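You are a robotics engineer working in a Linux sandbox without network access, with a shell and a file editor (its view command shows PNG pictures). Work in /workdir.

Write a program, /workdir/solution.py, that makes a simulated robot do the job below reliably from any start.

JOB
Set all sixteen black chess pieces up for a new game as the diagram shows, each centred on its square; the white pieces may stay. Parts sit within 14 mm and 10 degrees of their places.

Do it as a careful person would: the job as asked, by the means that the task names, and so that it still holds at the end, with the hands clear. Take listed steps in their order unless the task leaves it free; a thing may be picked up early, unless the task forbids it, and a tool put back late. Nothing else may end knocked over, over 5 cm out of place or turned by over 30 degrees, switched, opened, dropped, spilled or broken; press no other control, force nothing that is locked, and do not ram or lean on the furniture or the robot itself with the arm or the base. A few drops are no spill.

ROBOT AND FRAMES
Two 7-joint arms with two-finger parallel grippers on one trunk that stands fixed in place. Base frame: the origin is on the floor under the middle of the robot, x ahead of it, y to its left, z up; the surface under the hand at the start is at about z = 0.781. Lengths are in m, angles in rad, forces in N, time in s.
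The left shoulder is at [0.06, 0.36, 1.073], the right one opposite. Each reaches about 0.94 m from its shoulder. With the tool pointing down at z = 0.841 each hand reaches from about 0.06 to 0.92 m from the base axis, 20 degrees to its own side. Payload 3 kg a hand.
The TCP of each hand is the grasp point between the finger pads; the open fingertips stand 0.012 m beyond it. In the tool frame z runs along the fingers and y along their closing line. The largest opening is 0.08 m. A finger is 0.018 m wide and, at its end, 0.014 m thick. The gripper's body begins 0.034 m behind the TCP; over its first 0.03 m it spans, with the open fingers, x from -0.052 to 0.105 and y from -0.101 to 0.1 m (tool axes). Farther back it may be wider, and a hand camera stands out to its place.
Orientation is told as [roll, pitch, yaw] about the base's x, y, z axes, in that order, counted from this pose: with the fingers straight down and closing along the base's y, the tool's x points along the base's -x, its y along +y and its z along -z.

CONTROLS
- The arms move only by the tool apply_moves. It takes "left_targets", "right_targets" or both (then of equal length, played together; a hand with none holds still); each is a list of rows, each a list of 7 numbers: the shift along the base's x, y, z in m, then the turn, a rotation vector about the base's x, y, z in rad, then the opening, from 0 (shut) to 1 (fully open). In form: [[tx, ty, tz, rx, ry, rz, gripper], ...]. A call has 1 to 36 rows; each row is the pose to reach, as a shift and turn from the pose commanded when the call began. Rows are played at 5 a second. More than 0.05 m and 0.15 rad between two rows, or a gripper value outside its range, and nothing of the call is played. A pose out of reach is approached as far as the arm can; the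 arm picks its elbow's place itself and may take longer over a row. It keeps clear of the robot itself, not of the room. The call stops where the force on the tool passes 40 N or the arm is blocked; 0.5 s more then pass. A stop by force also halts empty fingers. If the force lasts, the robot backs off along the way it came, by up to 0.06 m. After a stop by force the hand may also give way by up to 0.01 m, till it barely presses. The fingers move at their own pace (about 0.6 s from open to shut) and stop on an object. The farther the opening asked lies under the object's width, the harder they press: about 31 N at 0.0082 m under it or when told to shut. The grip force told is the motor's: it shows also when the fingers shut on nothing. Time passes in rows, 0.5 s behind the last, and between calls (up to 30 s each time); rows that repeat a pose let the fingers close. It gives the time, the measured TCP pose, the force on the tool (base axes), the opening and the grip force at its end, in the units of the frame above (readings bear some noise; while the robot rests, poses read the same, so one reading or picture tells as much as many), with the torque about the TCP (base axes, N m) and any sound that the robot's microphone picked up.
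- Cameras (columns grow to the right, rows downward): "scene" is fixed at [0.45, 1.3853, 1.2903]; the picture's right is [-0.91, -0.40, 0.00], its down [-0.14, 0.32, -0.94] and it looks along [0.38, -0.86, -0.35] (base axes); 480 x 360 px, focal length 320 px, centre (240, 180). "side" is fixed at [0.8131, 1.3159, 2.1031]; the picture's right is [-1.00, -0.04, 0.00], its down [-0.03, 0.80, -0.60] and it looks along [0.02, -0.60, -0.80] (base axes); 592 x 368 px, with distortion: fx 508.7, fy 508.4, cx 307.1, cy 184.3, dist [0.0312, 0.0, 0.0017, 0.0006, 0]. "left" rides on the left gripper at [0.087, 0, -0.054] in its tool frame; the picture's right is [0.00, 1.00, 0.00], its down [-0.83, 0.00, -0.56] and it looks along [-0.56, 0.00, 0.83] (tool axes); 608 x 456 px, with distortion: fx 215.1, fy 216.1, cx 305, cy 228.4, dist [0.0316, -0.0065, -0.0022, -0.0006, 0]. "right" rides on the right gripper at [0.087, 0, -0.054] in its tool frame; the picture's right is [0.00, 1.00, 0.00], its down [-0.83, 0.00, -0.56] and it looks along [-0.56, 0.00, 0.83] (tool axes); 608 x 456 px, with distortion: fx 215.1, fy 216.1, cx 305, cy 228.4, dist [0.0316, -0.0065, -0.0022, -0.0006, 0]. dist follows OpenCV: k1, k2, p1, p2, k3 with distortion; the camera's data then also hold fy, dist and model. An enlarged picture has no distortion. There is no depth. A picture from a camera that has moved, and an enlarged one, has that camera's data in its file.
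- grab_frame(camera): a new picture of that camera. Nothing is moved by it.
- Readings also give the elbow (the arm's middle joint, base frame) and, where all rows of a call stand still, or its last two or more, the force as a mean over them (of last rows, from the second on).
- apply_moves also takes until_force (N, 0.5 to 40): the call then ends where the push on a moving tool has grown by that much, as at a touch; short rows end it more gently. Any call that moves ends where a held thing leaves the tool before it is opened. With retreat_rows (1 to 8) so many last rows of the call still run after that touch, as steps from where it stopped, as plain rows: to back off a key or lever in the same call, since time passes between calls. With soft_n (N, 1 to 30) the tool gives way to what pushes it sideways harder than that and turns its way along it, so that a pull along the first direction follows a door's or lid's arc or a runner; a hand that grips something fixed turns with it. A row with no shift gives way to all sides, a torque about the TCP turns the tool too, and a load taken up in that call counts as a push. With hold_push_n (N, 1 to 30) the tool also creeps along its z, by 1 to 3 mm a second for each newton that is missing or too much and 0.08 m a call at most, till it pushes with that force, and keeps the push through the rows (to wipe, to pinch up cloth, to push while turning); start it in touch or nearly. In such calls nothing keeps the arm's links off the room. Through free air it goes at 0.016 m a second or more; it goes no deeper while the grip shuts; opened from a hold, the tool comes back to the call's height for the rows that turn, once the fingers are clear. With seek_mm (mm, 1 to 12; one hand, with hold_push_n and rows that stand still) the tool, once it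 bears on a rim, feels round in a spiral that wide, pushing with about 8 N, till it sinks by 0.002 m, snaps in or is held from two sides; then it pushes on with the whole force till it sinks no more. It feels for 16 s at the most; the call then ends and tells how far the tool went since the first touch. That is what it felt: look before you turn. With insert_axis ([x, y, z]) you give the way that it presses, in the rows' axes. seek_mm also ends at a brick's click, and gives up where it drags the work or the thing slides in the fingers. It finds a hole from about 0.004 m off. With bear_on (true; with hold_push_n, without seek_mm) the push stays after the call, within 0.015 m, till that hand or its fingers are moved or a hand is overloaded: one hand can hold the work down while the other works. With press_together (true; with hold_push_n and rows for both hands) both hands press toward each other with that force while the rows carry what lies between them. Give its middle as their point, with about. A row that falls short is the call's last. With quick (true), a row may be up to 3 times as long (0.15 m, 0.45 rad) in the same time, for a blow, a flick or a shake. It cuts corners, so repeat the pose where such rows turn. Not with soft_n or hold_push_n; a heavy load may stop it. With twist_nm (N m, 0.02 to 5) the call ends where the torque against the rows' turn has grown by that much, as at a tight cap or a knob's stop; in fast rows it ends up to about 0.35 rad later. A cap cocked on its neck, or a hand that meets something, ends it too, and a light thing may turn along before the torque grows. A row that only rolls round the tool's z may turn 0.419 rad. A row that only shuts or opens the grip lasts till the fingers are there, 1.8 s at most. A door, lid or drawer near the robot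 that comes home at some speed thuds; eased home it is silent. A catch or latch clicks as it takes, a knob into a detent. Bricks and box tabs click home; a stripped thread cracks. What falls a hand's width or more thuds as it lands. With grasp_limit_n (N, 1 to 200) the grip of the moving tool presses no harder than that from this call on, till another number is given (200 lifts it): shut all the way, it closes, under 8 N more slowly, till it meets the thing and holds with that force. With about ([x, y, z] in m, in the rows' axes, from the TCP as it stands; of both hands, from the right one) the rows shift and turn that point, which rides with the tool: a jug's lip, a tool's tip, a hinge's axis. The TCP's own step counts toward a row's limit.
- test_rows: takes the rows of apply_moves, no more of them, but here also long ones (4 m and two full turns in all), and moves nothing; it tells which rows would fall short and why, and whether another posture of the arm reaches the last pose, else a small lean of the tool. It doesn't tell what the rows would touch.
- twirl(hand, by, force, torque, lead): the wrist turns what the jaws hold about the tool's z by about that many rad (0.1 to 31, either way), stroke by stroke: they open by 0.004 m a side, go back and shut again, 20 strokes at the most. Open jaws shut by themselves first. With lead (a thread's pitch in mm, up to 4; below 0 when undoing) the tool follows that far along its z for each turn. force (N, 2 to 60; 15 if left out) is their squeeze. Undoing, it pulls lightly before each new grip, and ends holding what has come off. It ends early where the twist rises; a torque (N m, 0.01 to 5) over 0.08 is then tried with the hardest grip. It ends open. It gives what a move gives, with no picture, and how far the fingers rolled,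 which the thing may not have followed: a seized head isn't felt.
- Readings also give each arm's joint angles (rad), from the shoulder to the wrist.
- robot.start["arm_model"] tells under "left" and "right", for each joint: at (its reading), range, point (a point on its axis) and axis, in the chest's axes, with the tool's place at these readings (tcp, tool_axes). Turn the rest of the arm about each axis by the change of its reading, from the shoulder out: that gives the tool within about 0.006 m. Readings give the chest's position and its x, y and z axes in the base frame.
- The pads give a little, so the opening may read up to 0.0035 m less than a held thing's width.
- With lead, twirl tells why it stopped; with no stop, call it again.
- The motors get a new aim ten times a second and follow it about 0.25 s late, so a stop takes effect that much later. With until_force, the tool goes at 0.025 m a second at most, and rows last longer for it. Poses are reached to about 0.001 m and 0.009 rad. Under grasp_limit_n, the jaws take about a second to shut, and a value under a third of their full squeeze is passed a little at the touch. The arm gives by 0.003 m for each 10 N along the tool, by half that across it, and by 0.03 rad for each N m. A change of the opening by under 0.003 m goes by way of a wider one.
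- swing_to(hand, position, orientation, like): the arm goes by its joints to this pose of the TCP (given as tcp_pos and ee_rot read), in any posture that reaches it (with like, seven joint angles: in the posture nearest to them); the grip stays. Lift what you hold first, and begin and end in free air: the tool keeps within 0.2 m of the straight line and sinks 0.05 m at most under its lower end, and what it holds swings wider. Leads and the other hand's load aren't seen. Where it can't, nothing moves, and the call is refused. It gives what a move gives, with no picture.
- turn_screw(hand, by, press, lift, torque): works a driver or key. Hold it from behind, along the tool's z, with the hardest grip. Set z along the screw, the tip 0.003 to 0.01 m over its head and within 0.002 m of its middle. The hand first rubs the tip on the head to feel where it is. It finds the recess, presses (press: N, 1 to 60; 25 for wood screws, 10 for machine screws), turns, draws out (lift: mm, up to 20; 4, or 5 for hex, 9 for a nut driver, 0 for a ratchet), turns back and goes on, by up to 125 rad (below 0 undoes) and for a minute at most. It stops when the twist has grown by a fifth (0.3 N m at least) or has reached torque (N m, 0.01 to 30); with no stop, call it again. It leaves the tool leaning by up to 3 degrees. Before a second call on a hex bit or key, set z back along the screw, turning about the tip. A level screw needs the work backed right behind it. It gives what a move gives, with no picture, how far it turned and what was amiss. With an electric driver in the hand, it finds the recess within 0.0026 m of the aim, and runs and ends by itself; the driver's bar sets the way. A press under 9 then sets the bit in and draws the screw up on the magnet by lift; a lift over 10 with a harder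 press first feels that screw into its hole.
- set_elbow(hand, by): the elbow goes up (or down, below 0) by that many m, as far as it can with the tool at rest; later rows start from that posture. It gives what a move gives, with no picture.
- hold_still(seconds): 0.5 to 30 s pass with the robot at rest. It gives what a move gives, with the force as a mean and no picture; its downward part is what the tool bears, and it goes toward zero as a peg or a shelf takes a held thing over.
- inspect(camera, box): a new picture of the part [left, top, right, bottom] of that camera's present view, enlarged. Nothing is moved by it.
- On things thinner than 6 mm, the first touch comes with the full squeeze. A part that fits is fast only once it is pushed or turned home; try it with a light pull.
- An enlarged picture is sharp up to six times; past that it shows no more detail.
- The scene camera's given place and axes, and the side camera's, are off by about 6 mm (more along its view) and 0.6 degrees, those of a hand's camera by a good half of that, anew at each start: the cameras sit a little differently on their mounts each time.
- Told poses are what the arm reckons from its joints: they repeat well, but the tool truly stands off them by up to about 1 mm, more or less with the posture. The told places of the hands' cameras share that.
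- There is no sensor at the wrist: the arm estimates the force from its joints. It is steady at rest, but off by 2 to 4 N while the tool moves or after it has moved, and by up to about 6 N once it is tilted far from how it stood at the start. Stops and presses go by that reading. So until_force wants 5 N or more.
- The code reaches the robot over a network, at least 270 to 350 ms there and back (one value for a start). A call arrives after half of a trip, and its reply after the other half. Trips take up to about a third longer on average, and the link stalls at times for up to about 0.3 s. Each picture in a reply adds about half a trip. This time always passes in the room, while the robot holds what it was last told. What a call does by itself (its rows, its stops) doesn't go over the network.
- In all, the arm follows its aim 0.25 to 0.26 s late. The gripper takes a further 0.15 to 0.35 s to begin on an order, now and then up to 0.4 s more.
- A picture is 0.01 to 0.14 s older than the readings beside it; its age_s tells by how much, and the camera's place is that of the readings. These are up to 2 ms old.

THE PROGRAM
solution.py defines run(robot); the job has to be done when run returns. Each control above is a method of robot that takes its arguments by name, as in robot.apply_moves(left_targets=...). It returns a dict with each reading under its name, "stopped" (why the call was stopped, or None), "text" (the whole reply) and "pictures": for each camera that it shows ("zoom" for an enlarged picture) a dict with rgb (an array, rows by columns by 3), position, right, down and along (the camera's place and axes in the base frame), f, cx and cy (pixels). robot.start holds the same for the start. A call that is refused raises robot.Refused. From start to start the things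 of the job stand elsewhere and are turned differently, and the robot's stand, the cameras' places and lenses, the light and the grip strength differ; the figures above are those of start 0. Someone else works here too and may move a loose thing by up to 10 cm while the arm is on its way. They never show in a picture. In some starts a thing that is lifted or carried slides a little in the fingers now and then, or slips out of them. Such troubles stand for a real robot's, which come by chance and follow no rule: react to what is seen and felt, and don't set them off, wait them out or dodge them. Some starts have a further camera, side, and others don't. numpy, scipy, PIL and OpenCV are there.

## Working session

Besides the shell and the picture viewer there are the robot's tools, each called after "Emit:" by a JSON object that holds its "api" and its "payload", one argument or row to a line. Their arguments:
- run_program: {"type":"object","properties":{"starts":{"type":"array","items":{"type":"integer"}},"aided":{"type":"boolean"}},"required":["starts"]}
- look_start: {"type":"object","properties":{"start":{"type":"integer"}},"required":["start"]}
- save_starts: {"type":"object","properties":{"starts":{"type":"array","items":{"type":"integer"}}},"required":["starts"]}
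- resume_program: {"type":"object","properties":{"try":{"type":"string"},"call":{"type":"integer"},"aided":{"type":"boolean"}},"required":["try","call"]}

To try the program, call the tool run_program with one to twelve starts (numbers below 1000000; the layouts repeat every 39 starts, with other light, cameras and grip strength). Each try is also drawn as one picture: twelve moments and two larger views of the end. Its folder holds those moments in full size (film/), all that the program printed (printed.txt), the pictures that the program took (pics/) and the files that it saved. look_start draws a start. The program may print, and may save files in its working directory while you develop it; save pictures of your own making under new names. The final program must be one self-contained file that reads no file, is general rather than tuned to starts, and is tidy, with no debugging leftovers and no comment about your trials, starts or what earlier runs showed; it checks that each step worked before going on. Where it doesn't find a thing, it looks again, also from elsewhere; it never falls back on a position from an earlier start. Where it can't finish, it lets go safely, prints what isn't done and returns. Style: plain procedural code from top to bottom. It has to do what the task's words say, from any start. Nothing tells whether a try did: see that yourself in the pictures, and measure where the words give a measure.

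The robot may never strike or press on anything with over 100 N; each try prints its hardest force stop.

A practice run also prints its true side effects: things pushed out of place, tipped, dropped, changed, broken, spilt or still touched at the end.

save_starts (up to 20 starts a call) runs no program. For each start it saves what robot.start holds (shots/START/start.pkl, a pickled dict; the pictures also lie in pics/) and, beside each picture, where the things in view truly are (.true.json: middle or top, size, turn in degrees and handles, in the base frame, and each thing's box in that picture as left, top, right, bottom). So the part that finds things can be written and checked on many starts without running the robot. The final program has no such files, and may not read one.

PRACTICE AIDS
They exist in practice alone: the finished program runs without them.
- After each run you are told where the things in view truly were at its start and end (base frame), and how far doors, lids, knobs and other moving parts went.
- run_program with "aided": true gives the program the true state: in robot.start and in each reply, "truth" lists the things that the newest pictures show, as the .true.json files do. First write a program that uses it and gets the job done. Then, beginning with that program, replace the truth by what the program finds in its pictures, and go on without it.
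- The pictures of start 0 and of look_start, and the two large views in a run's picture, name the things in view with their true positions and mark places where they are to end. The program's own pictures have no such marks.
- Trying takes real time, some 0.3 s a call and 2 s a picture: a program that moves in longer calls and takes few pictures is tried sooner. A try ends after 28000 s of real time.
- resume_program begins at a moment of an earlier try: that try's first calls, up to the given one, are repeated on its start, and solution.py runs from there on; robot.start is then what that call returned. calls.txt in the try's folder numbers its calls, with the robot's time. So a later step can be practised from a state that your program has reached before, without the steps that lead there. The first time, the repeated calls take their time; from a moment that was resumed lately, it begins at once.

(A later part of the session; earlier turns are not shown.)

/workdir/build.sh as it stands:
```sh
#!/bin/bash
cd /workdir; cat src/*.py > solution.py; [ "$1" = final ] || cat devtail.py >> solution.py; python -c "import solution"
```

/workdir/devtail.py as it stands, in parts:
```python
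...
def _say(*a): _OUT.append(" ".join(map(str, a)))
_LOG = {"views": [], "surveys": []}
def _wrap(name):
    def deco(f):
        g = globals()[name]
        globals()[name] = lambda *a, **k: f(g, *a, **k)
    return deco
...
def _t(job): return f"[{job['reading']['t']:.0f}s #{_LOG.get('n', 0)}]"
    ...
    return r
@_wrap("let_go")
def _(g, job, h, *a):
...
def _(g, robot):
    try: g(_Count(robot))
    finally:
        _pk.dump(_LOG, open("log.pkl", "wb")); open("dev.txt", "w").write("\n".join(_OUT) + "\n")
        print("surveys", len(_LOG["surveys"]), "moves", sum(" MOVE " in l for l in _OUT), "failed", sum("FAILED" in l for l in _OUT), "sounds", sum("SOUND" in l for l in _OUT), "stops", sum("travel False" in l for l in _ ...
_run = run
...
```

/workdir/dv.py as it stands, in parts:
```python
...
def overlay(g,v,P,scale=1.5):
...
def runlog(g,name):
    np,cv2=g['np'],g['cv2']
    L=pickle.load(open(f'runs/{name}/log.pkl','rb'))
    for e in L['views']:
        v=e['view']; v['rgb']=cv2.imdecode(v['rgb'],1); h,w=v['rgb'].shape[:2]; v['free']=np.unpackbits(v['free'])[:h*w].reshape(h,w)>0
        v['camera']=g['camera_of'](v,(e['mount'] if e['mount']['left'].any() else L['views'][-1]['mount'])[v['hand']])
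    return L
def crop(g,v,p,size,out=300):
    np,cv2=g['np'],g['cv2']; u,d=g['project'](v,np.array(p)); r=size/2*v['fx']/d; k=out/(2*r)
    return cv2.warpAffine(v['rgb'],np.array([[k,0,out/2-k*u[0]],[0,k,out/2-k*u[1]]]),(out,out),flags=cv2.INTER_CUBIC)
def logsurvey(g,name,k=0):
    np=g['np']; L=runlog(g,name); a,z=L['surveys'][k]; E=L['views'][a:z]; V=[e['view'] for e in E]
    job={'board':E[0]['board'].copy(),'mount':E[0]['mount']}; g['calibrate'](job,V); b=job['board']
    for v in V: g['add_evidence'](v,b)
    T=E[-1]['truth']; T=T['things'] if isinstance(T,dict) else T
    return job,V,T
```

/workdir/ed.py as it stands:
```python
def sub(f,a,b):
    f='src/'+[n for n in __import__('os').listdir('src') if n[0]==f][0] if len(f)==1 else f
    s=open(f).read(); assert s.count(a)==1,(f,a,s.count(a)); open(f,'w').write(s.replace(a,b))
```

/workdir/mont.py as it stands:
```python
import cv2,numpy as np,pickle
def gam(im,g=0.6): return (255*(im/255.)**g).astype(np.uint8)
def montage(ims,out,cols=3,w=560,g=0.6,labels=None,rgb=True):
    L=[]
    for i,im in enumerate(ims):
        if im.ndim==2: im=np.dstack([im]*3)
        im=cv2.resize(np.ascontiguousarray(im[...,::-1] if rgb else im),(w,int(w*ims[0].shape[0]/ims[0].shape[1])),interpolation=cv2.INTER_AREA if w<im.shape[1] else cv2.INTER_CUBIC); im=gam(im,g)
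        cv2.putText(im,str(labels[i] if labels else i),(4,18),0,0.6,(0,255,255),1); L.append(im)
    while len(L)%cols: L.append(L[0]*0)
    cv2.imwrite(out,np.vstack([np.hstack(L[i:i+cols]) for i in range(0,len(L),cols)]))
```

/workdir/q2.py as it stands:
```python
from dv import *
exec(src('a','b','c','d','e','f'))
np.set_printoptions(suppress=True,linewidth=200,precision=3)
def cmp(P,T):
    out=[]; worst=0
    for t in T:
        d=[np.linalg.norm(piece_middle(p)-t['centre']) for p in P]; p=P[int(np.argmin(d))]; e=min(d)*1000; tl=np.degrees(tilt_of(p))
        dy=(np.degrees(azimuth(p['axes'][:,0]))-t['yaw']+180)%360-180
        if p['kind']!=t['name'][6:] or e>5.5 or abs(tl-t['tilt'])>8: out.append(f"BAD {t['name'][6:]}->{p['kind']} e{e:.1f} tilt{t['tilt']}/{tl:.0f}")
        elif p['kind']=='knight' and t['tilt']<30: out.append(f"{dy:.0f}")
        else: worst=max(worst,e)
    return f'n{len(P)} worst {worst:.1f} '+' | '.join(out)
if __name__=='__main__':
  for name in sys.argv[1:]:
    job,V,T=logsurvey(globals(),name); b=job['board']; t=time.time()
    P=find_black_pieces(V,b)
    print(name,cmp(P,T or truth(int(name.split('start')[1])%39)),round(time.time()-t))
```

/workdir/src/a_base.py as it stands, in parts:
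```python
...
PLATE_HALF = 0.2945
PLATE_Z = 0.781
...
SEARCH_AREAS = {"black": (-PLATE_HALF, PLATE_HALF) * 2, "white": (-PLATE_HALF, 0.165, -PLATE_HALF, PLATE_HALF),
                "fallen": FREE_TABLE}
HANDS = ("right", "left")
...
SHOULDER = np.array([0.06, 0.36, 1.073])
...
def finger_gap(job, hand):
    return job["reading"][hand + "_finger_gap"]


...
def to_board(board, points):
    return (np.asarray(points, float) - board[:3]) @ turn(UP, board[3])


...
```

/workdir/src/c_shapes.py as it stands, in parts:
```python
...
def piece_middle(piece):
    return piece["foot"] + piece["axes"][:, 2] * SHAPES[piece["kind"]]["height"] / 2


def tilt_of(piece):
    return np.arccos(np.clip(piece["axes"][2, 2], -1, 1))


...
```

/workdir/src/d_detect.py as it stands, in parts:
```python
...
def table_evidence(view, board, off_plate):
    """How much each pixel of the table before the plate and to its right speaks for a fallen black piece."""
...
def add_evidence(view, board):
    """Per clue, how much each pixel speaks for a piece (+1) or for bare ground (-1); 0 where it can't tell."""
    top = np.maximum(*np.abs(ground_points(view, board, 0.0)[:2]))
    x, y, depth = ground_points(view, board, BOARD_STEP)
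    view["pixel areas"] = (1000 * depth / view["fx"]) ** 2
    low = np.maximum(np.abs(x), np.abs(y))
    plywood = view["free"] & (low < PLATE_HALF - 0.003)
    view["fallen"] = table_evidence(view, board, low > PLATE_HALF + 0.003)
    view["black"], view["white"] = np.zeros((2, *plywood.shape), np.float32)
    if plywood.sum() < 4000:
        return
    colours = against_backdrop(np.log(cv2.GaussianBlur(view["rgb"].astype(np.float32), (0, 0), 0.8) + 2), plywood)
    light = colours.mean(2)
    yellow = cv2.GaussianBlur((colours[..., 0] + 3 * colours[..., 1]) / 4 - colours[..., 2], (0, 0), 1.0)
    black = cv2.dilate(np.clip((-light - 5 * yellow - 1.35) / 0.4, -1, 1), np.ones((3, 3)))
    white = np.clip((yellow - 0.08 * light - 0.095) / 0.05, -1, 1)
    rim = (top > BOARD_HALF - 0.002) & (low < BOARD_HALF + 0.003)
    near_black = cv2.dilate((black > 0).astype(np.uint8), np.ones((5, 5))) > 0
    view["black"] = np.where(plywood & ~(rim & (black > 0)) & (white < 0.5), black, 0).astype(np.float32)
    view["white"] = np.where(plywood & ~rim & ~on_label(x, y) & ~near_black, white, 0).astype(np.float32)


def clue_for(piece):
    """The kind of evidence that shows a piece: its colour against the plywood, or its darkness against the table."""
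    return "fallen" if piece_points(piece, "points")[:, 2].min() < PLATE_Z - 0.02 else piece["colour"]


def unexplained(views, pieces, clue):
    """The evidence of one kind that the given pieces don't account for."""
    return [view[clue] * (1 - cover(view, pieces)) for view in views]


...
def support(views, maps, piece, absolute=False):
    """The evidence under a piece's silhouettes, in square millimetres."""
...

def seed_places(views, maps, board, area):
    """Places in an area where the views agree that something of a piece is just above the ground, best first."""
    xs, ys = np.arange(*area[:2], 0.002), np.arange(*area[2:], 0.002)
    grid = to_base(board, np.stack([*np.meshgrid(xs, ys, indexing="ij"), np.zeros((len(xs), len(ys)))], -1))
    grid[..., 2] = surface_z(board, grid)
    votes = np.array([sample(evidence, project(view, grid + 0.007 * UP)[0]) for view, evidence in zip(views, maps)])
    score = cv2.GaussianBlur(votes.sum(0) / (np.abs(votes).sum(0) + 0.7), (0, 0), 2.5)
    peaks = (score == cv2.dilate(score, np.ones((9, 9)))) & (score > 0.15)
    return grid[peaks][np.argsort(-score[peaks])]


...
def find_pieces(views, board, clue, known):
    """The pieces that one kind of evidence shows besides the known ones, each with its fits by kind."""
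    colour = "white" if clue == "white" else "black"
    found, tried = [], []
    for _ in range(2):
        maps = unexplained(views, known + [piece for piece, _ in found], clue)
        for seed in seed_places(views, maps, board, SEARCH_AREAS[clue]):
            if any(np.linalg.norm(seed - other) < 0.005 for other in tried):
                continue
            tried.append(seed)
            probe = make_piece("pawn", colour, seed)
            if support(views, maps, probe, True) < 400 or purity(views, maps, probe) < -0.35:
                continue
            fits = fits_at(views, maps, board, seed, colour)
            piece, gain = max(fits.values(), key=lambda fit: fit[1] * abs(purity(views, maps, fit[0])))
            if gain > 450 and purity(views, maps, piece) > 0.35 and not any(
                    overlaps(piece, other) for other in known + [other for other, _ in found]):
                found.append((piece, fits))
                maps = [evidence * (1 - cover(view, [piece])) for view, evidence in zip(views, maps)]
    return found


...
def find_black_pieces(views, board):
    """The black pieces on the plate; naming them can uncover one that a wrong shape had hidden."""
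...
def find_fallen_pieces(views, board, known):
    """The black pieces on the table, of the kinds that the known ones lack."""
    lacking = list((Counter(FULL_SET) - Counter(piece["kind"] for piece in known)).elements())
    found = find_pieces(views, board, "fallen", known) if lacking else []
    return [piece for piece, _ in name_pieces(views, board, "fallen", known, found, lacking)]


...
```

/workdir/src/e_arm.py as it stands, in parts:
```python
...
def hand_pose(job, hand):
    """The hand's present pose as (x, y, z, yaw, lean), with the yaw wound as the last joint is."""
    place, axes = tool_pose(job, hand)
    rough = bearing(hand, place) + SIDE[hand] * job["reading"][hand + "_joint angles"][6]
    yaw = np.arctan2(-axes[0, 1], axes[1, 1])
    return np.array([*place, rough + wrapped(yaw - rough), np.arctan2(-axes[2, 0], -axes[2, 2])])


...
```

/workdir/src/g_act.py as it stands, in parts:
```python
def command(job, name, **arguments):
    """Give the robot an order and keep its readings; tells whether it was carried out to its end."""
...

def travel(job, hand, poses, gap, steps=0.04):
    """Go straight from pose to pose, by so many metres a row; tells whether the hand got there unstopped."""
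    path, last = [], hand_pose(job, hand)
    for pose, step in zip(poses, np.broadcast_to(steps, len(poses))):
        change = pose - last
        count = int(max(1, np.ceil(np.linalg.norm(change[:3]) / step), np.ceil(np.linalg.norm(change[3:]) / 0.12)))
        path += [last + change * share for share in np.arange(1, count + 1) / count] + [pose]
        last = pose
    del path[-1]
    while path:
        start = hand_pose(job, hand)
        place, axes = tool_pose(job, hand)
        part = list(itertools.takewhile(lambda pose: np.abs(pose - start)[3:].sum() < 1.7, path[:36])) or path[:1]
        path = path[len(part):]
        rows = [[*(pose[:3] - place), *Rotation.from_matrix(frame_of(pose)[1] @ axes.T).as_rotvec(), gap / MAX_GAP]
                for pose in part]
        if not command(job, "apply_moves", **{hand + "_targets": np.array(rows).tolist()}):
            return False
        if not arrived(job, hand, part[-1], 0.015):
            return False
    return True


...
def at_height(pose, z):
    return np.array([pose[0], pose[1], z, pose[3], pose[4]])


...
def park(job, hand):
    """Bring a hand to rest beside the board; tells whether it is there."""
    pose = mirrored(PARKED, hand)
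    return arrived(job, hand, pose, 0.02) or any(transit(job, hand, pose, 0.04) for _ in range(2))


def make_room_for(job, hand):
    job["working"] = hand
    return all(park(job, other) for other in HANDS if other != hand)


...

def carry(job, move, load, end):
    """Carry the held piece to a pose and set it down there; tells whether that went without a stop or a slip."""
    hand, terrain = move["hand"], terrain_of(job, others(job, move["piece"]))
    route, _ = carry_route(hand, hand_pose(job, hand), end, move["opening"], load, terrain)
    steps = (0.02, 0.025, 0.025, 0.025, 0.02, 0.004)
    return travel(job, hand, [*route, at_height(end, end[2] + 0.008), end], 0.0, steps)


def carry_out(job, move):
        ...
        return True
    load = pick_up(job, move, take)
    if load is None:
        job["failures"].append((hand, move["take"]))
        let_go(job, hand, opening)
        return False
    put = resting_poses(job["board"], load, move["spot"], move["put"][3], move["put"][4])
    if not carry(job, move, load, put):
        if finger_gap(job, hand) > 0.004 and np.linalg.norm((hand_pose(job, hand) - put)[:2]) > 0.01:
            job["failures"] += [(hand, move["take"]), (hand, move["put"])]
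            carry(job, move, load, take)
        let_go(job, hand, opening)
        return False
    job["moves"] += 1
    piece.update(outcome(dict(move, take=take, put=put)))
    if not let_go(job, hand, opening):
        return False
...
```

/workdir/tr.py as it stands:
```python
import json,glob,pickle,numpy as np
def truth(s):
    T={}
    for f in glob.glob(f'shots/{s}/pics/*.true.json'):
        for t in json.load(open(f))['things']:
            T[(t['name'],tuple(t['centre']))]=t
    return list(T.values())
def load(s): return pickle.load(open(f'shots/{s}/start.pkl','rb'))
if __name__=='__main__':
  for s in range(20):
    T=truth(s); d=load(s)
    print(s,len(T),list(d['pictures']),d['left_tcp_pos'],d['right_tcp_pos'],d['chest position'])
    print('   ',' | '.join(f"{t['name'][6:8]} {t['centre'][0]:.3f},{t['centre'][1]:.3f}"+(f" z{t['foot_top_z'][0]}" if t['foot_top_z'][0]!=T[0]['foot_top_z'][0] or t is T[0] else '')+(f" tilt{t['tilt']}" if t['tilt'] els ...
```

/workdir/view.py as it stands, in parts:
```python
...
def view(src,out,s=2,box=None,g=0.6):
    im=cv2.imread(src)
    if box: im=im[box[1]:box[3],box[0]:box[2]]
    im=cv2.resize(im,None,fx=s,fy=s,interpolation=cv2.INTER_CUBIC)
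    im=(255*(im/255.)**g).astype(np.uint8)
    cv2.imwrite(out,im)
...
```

```bash
cd /workdir && python - <<'E'
from ed import sub
sub('g','''def travel(job, hand, poses, gap, steps=0.04):''','''def travel(job, hand, poses, gap, steps=0.04, **options):''')
sub('g','''**{hand + "_targets": np.array(rows).tolist()}):''','''**{hand + "_targets": np.array(rows).tolist()}, **options):''')
sub('g','''def make_room_for(job, hand):
    job["working"] = hand
    return all(park(job, other) for other in HANDS if other != hand)
''','''def straighten(job, hand):
    """If the shoulder or the wrist has flipped or the elbow has sunk, swing back to the arm's first posture."""
    joints = job["reading"][hand + "_joint angles"]
    if abs(joints[0]) < 1.5 and abs(joints[4]) < 2.0 and job["reading"][hand + "_elbow"][2] > SHOULDER[2] + 0.08:
        return
    if park(job, hand):
        command(job, "swing_to", hand=hand, position=job["reading"][hand + "_tcp_pos"],
                orientation=job["reading"][hand + "_ee_rot"], like=job["robot"].start[hand + "_joint angles"])


def get_ready(job, hand):
    """Park the other hand and put this one's arm in order; tells whether the way is free."""
    job["working"] = hand
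    free = all(park(job, other) for other in HANDS if other != hand)
    straighten(job, hand)
    return free
''')
s=open('src/g_act.py').read().replace('make_room_for','get_ready'); open('src/g_act.py','w').write(s)
sub('g','''    """Carry the held piece to a pose and set it down there; tells whether that went without a stop or a slip."""''','''    """Carry the held piece to a pose and lower it till it touches; tells whether it got there in the fingers."""''')
sub('g','''    steps = (0.02, 0.025, 0.025, 0.025, 0.02, 0.004)
    return travel(job, hand, [*route, at_height(end, end[2] + 0.008), end], 0.0, steps)
''','''    above = at_height(end, min(route[-1, 2], end[2] + 0.025))
    if not travel(job, hand, [*route, above], 0.0, (0.02, 0.025, 0.025, 0.025, 0.02)):
        return False
    return travel(job, hand, [end], 0.0, 0.004, until_force=9) or is_holding(job, hand)
''')
sub('g','''def carry(job''','''def is_holding(job, hand):
    return finger_gap(job, hand) > 0.0015


def carry(job''')
sub('g','''        if finger_gap(job, hand) > 0.004 and np.linalg.norm((hand_pose(job, hand) - put)[:2]) > 0.01:''','''        if is_holding(job, hand):''')
sub('d','''    view["fallen"] = table_evidence(view, board, low > PLATE_HALF + 0.003)
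''','''    view["fallen"] = table_evidence(view, board, low > PLATE_HALF + 0.003)
''')
sub('d','''& ~near_black, white, 0).astype(np.float32)
''','''& ~near_black, white, 0).astype(np.float32)
    view["fallen"] += np.maximum(view["black"], 0)
''')
sub('d','''def seed_places(views, maps, board, area):
    """Places in an area where''','''def seed_places(views, maps, board, clue):
    """Places where''')
sub('d','''    xs, ys = np.arange(*area[:2], 0.002), np.arange(*area[2:], 0.002)
''','''    xs, ys = np.arange(*SEARCH_AREAS[clue][:2], 0.002), np.arange(*SEARCH_AREAS[clue][2:], 0.002)
''')
sub('d','''& (score > 0.15)
''','''& (score > 0.15)
    peaks &= (grid[..., 2] < PLATE_Z - 0.02) == (clue == "fallen")
''')
sub('d','seed_places(views, maps, board, SEARCH_AREAS[clue])','seed_places(views, maps, board, clue)')
sub('devtail.py','''@_wrap("let_go")''','''@_wrap("command")
def _(g, job, name, **k):
    h = k.get("hand"); q = h and np.round(job["reading"][h + "_joint angles"], 2); r = g(job, name, **k)
    if name == "swing_to": _say(_t(job), "    SWING", r, h, q, np.round(job["reading"][h + "_joint angles"], 2))
    elif not r and name == "apply_moves": _say(_t(job), "    STOP", str(job["reading"]["stopped"])[:110])
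    return r
@_wrap("let_go")''')
sub('devtail.py','''"elbow", _LOG.get("elbow"), "flip", _LOG.get("flip"))''','''"elbow", _LOG.get("elbow"), "swings", sum("SWING" in l for l in _OUT))''')
E
sed -i 's/make_room_for/get_ready/' exp_fall.py
cat > q12.py <<'E'
from q2 import *
for a in sys.argv[1:]:
    name,k=a.split(':'); job,V,T=logsurvey(globals(),name,int(k)); b=job['board']; L=runlog(globals(),name); a,z=L['surveys'][int(k)]
    T={}
    for e in L['views'][a:z]:
        for x in e['truth']['things'] if isinstance(e['truth'],dict) else e['truth']: T[x['name'],tuple(x['centre'])]=x
    T=list(T.values()); t=time.time(); P=find_black_pieces(V,b); P+=find_fallen_pieces(V,b,P)
    print(name,len(V),cmp(P,T),round(time.time()-t),[(p['kind'],round(np.degrees(tilt_of(p))),round(1000*min(np.linalg.norm(piece_middle(p)-x['centre']) for x in T),1)) for p in P if clue_for(p)=='fallen'])
E
(python q12.py 012_start10:3 012_start12:1 012_start14:1 011_start0:1 & python q12.py 012_start15:1 012_start16:1 012_start17:1 011_start6:1; wait); ./build.sh
```

```text
012_start15 16 n16 worst 1.7 9 | -3 | BAD rook->rook e10.5 tilt95/95 23 [('rook', 95, np.float64(10.5))]
012_start16 16 n16 worst 2.1 1 | -3 23 [('king', 0, np.float64(2.1)), ('pawn', 0, np.float64(0.7))]
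012_start17 16 n16 worst 2.0 -0 | -4 | BAD pawn->pawn e5.9 tilt0/0 30 [('pawn', 0, np.float64(5.9))]
011_start6 8 n15 worst 3.0 -3 | -2 | BAD pawn->pawn e136.0 tilt0/0 15 [('bishop', 98, np.float64(0.3)), ('pawn', 0, np.float64(0.6))]
012_start10 16 n16 worst 2.5 BAD knight->knight e30.3 tilt0/105 | -1 25 [('knight', 105, np.float64(30.3))]
012_start12 16 n16 worst 1.7 -1 | -2 | BAD pawn->pawn e7.4 tilt99/100 21 [('pawn', 100, np.float64(7.4))]
012_start14 16 n16 worst 4.4 5 | -1 31 [('pawn', 0, np.float64(1.7)), ('pawn', 100, np.float64(1.9))]
011_start0 8 n15 worst 2.7 2 | -7 | BAD rook->rook e9.2 tilt95/95 | BAD pawn->king e182.1 tilt0/0 13 [('rook', 95, np.float64(9.2)), ('bishop', 98, np.float64(0.6)), ('pawn', 0, np.float64(2.2))]
```

```bash
cd /workdir && cat > q13.py <<'E'
from q2 import *
ims=[]
for a in sys.argv[1:]:
    name,k=a.split(':'); job,V,T=logsurvey(globals(),name,int(k)); b=job['board']; L=runlog(globals(),name); a,z=L['surveys'][int(k)]
    T={}
    for e in L['views'][a:z]:
        for x in e['truth']['things'] if isinstance(e['truth'],dict) else e['truth']: T[x['name'],tuple(x['centre'])]=x
    T=list(T.values()); P=find_black_pieces(V,b); F=find_fallen_pieces(V,b,P); p=F[0]
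    x=min(T,key=lambda x:np.linalg.norm(piece_middle(p)-x['centre'])); print(x,to_board(b,x['centre']),to_board(b,piece_middle(p)))
    M=unexplained(V,P,'fallen'); order=np.argsort([-support([v],[abs(m)],p) for v,m in zip(V,M)])[:8]
    for i in order: ims.append(crop(globals(),dict(V[i],rgb=overlay(globals(),V[i],[p],1)),x['centre'],0.13))
    for i in order: ims.append(crop(globals(),dict(V[i],rgb=np.dstack([((1-M[i])*127).astype(np.uint8)]*3)),x['centre'],0.13))
montage(ims,'v/a.png',cols=8,w=220,g=1)
E
python q13.py 012_start10:3 012_start15:1 012_start12:1
```

```text
{'name': 'black knight', 'centre': [0.488, -0.05, 0.779], 'size': [0.032, 0.029, 0.059], 'yaw': -4.0, 'tilt': 0, 'foot_top_z': [0.75, 0.809]} [-0.313 -0.001 -0.012] [-0.326  0.017 -0.033]
{'name': 'black rook', 'centre': [0.468, 0.132, 0.762], 'size': [0.028, 0.028, 0.053], 'yaw': -89.0, 'tilt': 95, 'foot_top_z': [0.743, 0.781]} [-0.332  0.082 -0.029] [-0.342  0.083 -0.029]
{'name': 'black pawn', 'centre': [0.439, 0.064, 0.76], 'size': [0.025, 0.025, 0.044], 'yaw': 177.0, 'tilt': 99, 'foot_top_z': [0.739, 0.78]} [-0.361  0.065 -0.031] [-0.365  0.07  -0.031]
```

View /workdir/v/a.png

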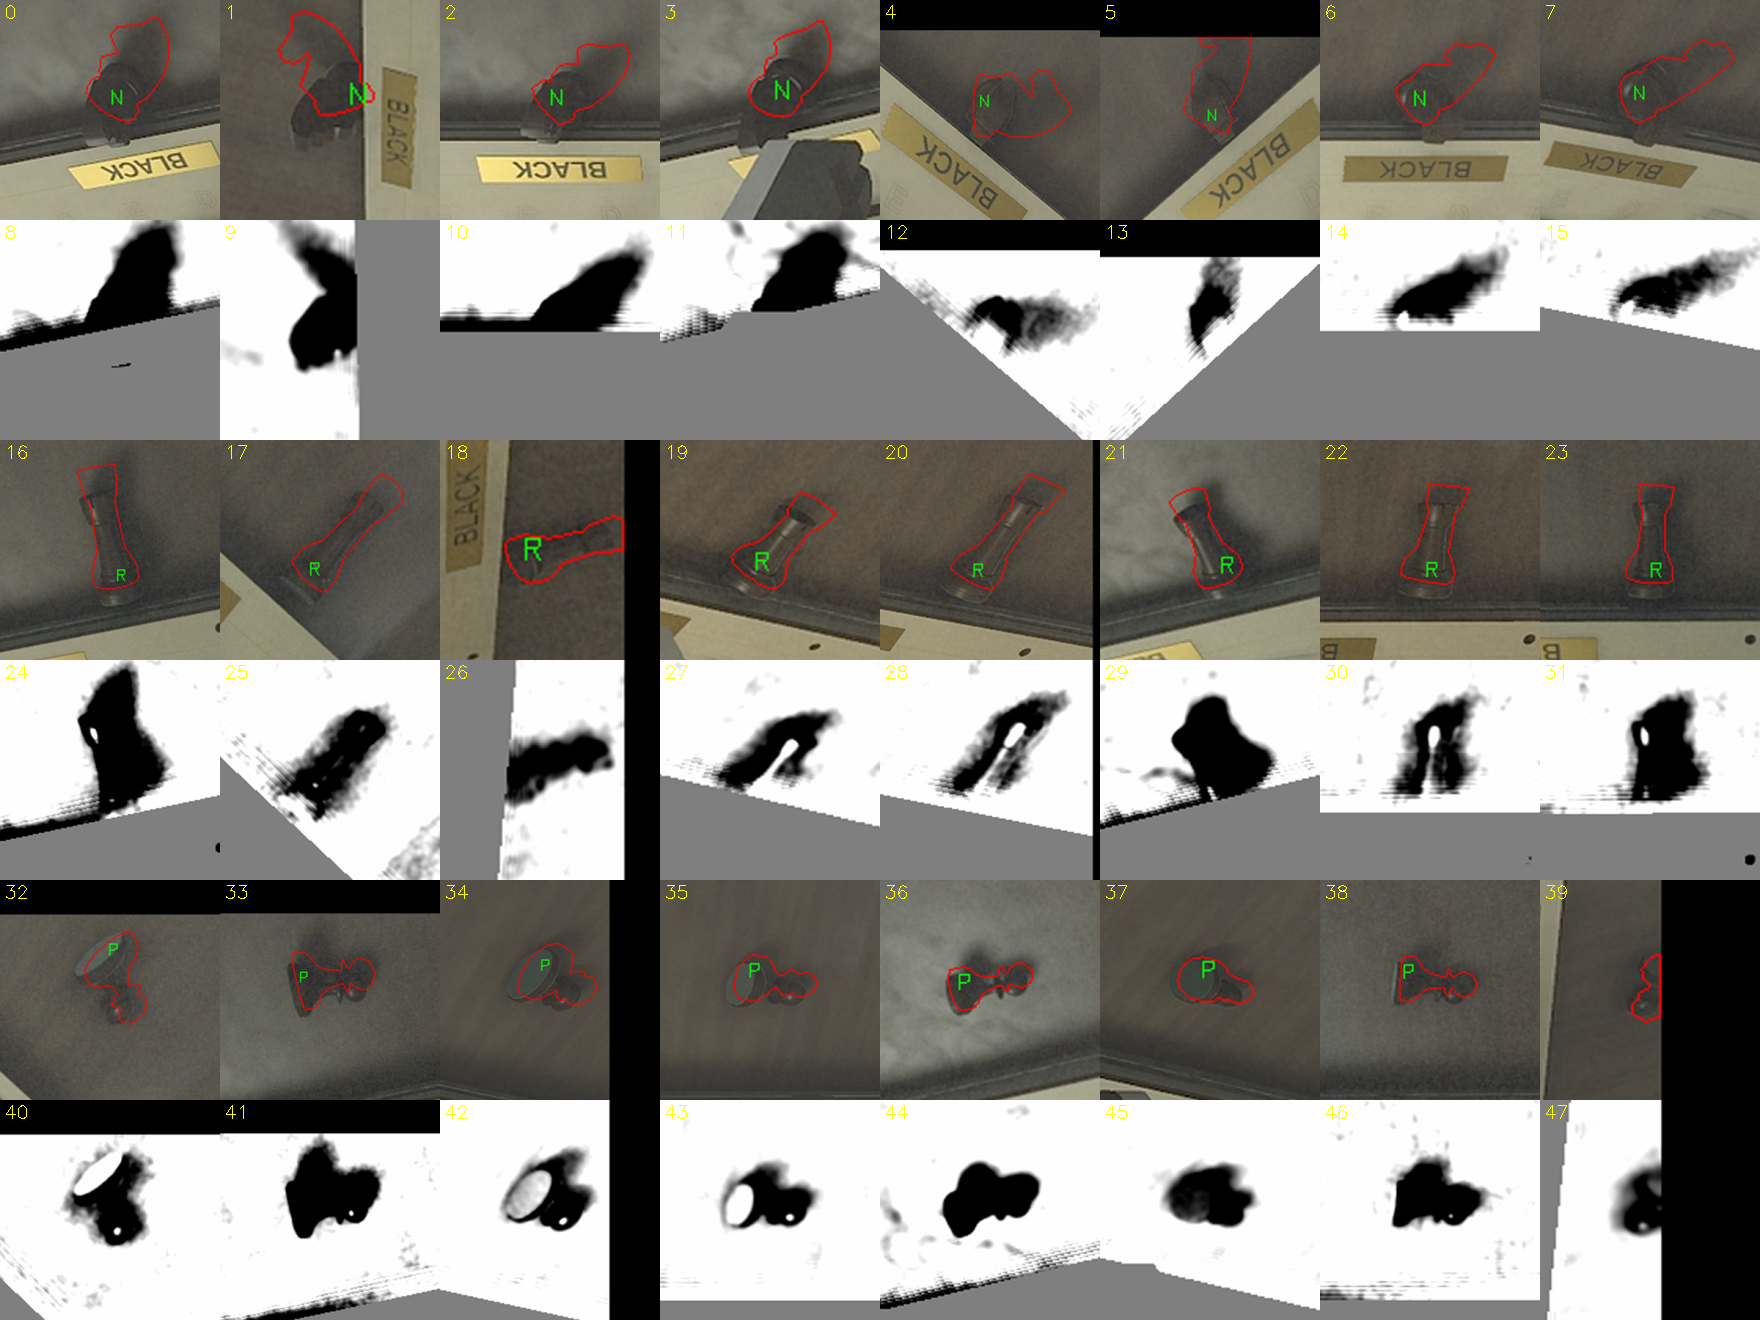

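```bash
cd /workdir && python - <<'E'
from ed import sub
sub('d','''    view["fallen"] += np.maximum(view["black"], 0)
''','')
sub('d','''    peaks &= (grid[..., 2] < PLATE_Z - 0.02) == (clue == "fallen")
''','')
E
./build.sh; cat > chk.py <<'E'
# check pasted end states: reads the last views' truth in aided logs
from dv import *
import numpy as np
K=['rook','knight','bishop','queen','king','bishop','knight','rook']
for name in sys.argv[1:]:
    L=pickle.load(open(f'{name}/log.pkl','rb')); a,z=L['surveys'][-1]; T={}
    for e in L['views'][a:z]:
        for x in (e['truth']['things'] if isinstance(e['truth'],dict) else e['truth'] or []): T[x['name'],tuple(np.round(x['centre'],2))]=x
    b=L['views'][-1]['board']; x0,y0=round(b[0]*20)/20,round(b[1]*20)/20; W=[];Y=[];TL=[]
    for r in (0,1):
        for f in range(8):
            k='black '+('pawn' if r else K[f]); c=np.array([x0-0.189+0.054*r,y0+0.189-0.054*f])
            x=min((x for x in T.values() if x['name']==k),key=lambda x:np.linalg.norm(x['centre'][:2]-c)); W.append(np.linalg.norm(x['centre'][:2]-c)*1000); TL.append(x['tilt'])
            if 'kni' in k: Y.append(x['yaw'])
    print(name,'worst %.1f'%max(W),'tilt',max(TL),Y,open(name+'/printed.txt').read().strip().splitlines()[-1])
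E
```

```text
(no output)
```

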